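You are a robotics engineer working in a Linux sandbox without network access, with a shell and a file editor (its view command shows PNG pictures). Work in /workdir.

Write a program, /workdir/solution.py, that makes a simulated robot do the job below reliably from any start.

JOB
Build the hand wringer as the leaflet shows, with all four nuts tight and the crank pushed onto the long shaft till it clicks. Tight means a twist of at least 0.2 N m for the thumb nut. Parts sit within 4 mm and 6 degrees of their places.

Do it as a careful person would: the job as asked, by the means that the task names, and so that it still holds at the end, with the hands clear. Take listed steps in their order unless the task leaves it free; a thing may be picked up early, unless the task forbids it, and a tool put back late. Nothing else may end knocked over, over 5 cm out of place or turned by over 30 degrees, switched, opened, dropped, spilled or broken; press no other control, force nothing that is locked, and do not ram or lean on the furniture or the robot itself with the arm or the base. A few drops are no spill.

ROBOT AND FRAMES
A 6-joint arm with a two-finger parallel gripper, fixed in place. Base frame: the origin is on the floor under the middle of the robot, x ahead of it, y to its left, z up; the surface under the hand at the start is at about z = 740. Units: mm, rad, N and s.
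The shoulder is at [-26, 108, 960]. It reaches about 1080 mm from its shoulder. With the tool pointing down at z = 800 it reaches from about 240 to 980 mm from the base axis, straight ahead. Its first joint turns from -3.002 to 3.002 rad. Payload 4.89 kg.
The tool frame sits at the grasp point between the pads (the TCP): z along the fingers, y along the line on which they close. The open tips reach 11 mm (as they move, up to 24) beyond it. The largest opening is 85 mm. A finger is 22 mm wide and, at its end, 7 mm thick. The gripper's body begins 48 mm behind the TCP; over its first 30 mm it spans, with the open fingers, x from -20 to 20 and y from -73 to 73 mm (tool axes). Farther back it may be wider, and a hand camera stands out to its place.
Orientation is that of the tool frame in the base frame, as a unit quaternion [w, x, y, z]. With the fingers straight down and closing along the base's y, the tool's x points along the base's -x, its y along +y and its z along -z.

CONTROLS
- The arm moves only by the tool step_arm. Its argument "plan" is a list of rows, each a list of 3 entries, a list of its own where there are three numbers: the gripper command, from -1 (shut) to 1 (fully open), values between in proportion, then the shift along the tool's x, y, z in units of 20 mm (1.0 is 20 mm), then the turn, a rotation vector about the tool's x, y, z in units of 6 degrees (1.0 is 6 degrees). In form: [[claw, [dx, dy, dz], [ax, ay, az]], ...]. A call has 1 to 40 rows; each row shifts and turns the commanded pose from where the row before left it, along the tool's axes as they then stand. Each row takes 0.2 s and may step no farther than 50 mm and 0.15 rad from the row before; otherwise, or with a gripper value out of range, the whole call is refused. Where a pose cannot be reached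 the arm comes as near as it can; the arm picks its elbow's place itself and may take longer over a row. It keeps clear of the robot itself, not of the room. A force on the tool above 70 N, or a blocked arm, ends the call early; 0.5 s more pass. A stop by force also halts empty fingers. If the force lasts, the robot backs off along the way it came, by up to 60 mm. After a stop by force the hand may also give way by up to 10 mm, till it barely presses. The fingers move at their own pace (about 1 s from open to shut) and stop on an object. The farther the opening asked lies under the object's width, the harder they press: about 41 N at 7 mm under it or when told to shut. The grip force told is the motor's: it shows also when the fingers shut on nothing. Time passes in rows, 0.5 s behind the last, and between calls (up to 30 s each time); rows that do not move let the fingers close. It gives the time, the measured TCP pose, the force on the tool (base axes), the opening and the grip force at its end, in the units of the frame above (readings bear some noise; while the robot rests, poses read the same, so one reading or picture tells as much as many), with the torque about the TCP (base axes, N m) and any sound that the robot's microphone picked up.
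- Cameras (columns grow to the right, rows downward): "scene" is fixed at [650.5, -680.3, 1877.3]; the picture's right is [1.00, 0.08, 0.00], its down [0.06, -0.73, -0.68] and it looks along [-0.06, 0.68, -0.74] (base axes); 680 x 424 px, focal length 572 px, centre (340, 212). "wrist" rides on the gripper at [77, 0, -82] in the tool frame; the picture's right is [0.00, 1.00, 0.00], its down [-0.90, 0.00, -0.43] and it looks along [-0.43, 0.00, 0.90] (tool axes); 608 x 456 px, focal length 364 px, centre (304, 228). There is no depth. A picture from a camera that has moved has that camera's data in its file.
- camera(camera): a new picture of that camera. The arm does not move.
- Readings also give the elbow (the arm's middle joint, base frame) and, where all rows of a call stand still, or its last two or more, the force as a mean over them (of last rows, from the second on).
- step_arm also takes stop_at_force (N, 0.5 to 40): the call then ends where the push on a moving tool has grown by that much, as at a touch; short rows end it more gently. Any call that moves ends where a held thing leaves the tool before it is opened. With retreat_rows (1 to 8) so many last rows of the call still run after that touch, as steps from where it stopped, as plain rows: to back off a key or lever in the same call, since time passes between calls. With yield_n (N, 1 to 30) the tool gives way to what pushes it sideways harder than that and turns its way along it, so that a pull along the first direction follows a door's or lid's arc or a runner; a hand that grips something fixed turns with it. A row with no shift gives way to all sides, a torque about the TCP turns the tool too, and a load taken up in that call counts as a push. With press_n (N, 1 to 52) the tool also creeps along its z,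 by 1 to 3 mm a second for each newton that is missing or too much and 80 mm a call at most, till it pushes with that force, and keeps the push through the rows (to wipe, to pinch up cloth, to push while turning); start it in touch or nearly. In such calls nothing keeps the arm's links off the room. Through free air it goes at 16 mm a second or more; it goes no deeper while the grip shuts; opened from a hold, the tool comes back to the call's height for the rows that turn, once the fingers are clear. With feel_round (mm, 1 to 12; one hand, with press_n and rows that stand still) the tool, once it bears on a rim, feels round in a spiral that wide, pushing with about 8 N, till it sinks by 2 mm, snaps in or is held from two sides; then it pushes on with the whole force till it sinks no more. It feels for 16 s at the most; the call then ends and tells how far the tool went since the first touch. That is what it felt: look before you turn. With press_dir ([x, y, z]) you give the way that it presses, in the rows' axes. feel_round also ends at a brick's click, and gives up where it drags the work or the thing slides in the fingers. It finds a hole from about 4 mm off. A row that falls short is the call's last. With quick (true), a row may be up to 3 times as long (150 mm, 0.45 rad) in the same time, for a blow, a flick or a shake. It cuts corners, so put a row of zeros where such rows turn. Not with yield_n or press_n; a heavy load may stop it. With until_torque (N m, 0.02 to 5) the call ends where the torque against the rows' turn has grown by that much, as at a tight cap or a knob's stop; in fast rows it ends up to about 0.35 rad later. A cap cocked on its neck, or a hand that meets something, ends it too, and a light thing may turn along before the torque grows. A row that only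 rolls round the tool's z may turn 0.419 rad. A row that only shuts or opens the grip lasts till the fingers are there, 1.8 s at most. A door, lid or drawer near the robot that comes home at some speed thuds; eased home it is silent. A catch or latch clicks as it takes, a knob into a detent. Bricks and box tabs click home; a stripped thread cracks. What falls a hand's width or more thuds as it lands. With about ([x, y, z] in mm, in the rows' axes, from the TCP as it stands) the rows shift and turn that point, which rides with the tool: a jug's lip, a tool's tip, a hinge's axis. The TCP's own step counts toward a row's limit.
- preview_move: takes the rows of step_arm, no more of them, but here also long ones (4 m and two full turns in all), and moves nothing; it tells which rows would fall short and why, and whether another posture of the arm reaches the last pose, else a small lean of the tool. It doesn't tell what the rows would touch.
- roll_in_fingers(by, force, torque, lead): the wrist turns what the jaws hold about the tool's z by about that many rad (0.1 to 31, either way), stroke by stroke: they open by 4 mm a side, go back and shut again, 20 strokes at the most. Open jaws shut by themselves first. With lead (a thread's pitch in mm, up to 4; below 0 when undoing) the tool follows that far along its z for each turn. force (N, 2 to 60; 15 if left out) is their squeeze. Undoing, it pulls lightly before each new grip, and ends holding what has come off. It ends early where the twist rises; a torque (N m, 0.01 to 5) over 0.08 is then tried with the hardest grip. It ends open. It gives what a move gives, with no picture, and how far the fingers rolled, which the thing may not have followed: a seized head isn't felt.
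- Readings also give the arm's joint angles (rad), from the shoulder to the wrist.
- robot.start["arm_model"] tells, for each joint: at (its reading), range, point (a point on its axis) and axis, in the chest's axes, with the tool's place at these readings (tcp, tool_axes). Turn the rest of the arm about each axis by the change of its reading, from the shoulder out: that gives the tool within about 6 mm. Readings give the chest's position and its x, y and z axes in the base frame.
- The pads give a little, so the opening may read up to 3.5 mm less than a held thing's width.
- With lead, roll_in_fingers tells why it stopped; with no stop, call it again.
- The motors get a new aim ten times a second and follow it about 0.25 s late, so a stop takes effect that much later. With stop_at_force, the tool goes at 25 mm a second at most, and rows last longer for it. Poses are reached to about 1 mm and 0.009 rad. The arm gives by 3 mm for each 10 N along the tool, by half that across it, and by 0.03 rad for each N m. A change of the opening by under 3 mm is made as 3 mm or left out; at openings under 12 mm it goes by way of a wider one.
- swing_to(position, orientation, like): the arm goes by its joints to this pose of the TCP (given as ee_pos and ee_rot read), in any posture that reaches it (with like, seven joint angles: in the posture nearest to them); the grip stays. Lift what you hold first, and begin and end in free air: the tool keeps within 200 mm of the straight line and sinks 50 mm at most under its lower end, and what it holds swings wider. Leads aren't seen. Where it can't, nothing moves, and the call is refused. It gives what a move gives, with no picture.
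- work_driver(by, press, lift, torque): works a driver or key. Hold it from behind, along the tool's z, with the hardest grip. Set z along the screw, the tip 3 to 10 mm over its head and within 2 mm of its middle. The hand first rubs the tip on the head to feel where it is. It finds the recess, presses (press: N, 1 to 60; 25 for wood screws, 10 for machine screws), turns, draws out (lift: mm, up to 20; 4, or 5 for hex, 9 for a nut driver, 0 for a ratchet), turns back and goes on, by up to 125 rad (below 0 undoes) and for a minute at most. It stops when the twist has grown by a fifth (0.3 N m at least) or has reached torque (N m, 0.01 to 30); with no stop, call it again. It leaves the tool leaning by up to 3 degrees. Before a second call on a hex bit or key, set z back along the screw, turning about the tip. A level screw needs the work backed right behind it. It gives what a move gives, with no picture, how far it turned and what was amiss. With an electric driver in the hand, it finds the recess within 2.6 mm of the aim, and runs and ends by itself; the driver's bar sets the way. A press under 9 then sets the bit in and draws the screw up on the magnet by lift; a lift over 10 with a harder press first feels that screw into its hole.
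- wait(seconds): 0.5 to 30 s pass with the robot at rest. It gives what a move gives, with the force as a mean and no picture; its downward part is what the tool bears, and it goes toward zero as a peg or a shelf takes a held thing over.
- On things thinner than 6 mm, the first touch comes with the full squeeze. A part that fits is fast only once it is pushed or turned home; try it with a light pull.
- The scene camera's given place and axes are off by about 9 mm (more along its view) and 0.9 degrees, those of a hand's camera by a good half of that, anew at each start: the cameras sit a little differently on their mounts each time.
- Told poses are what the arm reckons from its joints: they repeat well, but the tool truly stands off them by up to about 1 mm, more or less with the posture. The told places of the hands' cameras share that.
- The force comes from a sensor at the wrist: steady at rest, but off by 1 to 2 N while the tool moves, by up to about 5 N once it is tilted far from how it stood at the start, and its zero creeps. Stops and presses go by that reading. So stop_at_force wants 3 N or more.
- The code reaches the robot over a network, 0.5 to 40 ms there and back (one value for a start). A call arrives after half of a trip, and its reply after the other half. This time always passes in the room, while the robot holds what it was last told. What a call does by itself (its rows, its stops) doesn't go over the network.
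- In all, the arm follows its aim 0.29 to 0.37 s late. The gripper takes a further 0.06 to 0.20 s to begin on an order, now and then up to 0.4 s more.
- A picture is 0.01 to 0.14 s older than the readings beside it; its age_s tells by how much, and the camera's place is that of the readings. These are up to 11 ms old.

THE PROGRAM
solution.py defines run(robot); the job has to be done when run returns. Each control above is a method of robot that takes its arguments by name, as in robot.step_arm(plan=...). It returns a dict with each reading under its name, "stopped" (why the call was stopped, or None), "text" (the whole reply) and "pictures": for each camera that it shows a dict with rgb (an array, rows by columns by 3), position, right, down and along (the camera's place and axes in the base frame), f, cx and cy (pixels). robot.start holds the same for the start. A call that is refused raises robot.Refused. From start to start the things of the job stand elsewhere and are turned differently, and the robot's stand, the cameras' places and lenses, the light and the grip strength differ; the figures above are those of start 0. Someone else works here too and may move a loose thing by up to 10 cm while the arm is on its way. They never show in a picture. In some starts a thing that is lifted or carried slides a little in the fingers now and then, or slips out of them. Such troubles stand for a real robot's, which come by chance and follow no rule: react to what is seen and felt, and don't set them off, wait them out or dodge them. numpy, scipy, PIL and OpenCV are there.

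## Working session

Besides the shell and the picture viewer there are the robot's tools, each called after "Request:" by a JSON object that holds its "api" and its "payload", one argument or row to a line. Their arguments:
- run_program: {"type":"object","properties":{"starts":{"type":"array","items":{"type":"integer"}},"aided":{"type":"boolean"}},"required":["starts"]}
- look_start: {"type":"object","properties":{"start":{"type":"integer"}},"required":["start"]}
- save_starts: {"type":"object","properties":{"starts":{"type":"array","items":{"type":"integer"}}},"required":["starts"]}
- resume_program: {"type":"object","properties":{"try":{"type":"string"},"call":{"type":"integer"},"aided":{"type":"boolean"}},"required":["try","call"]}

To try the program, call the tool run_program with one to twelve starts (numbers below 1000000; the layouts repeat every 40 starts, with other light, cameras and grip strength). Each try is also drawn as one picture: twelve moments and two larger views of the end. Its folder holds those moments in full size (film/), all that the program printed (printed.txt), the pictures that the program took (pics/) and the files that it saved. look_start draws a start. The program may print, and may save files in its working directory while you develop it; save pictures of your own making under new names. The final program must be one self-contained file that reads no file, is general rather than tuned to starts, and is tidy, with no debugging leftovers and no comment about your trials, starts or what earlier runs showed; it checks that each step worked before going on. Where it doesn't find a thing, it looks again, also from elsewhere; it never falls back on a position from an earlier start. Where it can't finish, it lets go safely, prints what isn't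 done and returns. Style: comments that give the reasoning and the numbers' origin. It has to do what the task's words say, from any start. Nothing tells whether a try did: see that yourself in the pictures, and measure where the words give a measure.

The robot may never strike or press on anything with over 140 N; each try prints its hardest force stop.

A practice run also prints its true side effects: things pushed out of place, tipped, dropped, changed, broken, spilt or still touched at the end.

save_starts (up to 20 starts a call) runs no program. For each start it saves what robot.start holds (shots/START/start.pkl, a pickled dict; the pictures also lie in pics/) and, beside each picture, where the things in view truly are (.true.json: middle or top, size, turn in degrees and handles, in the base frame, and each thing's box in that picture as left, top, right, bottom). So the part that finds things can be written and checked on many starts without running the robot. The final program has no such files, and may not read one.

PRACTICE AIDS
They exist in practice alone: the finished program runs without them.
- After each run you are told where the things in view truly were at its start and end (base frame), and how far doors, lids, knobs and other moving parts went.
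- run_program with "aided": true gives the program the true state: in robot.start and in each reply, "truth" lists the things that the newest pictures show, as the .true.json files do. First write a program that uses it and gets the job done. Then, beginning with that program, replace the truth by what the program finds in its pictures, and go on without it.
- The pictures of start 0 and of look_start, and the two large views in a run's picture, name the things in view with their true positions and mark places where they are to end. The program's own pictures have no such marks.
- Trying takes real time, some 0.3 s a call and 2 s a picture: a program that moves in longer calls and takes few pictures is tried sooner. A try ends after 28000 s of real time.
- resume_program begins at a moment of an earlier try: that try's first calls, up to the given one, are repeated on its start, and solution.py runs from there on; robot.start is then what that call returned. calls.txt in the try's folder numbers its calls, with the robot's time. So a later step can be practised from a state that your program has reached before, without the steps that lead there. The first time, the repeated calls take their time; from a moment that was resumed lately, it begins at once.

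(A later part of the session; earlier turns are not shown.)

View /workdir/view/ends46.png

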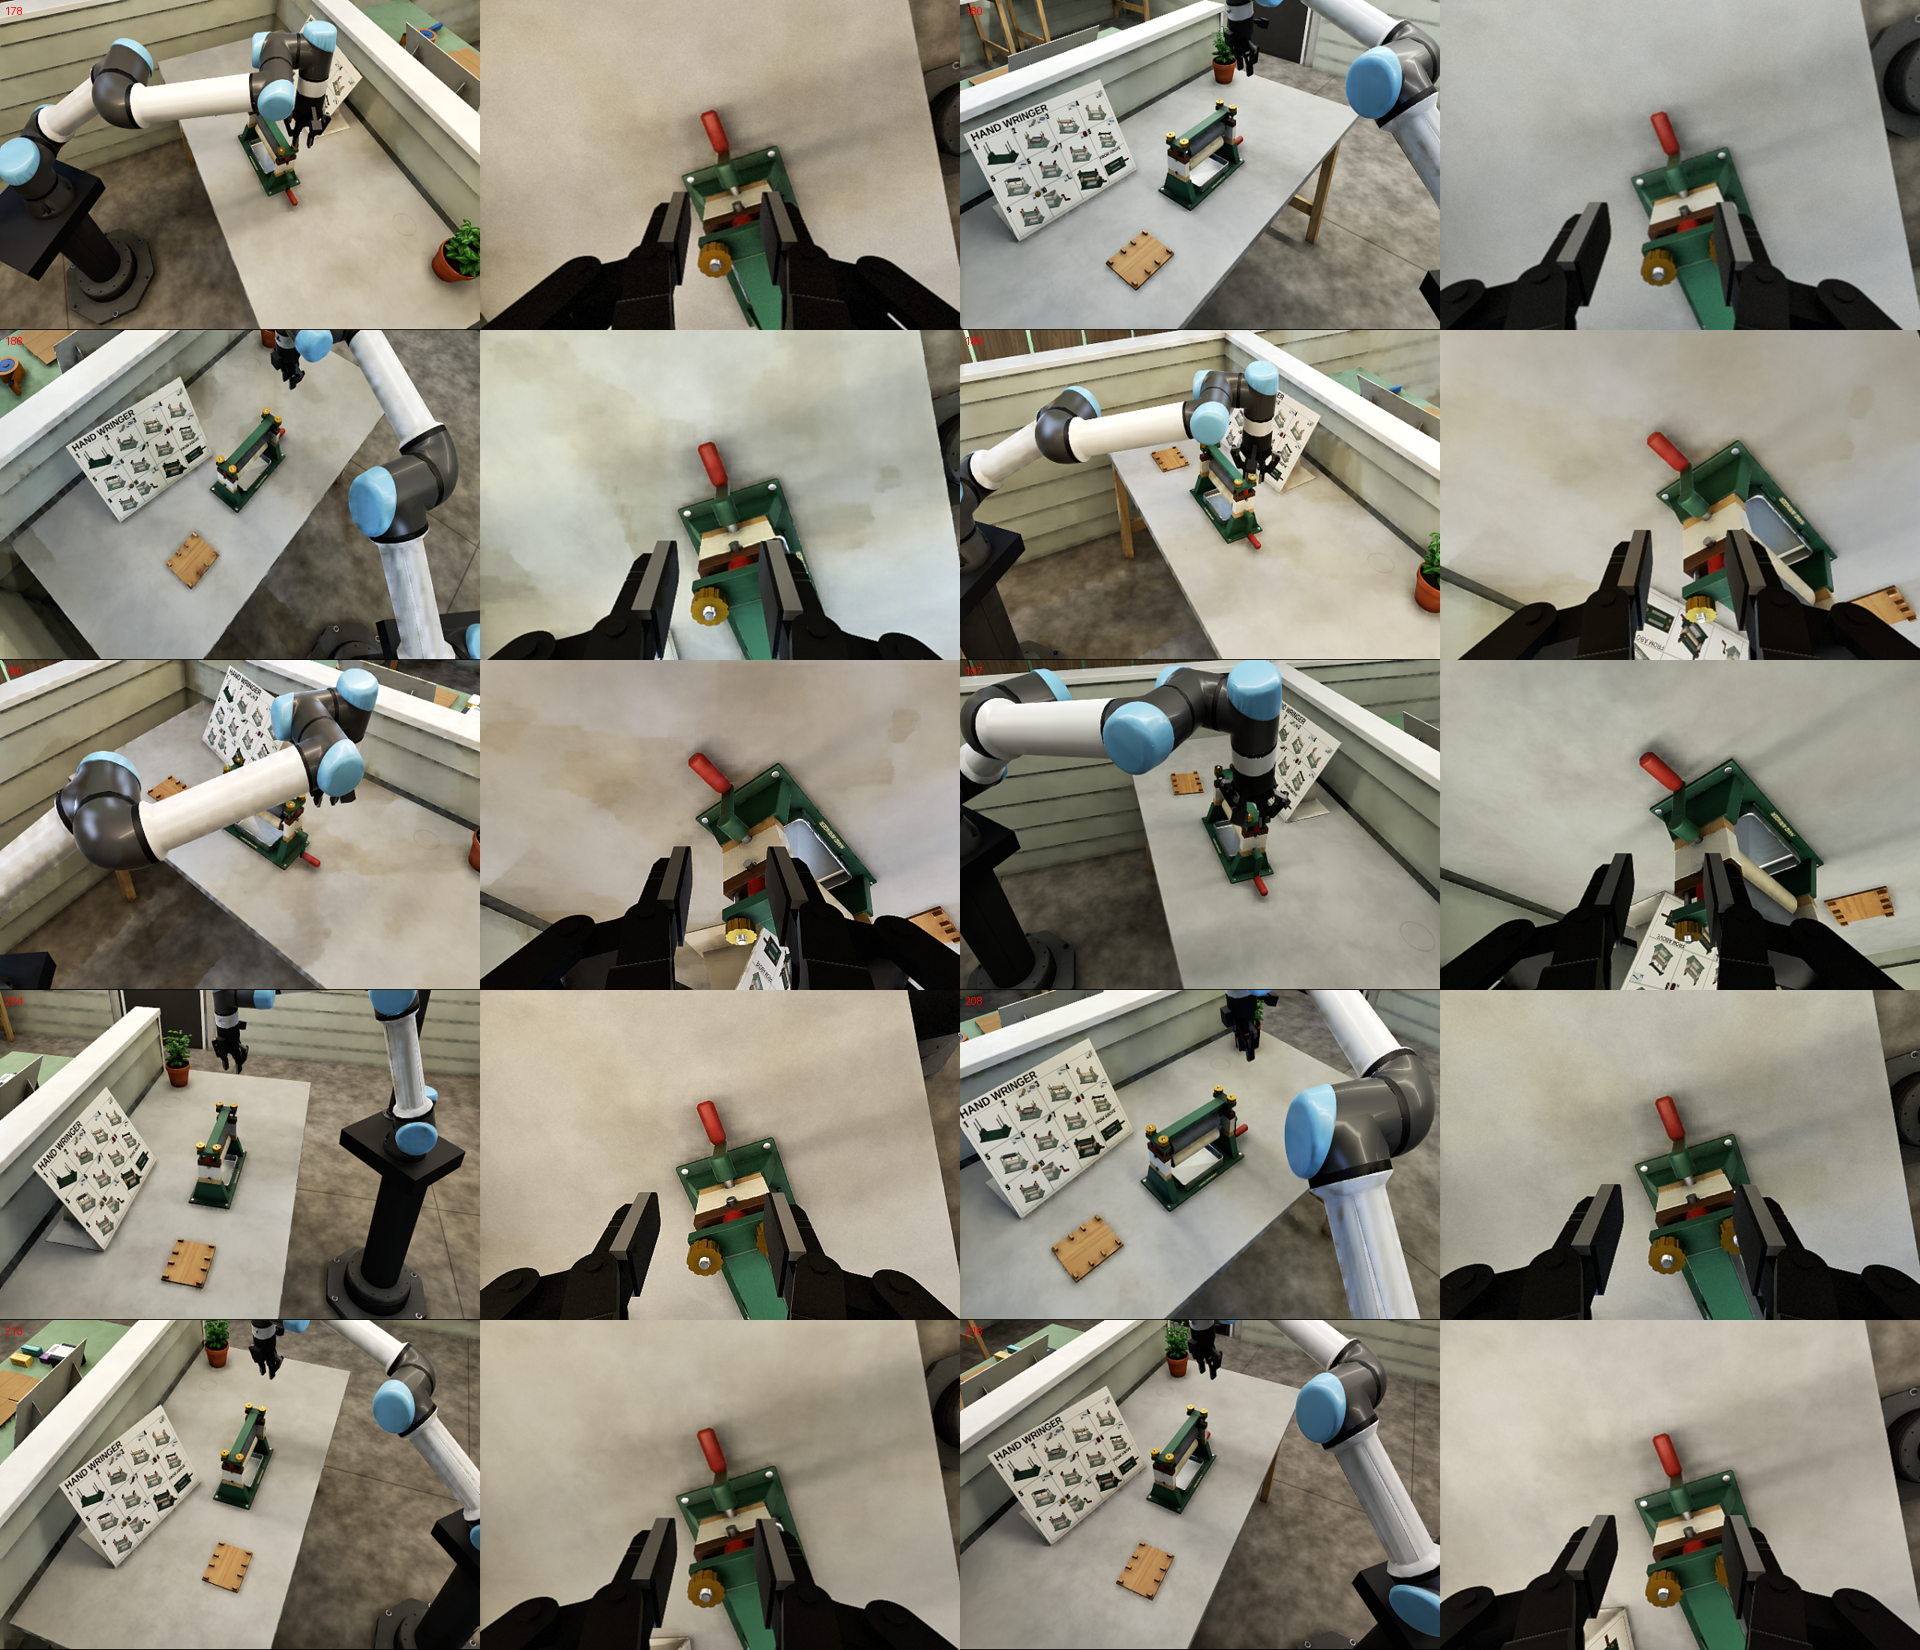

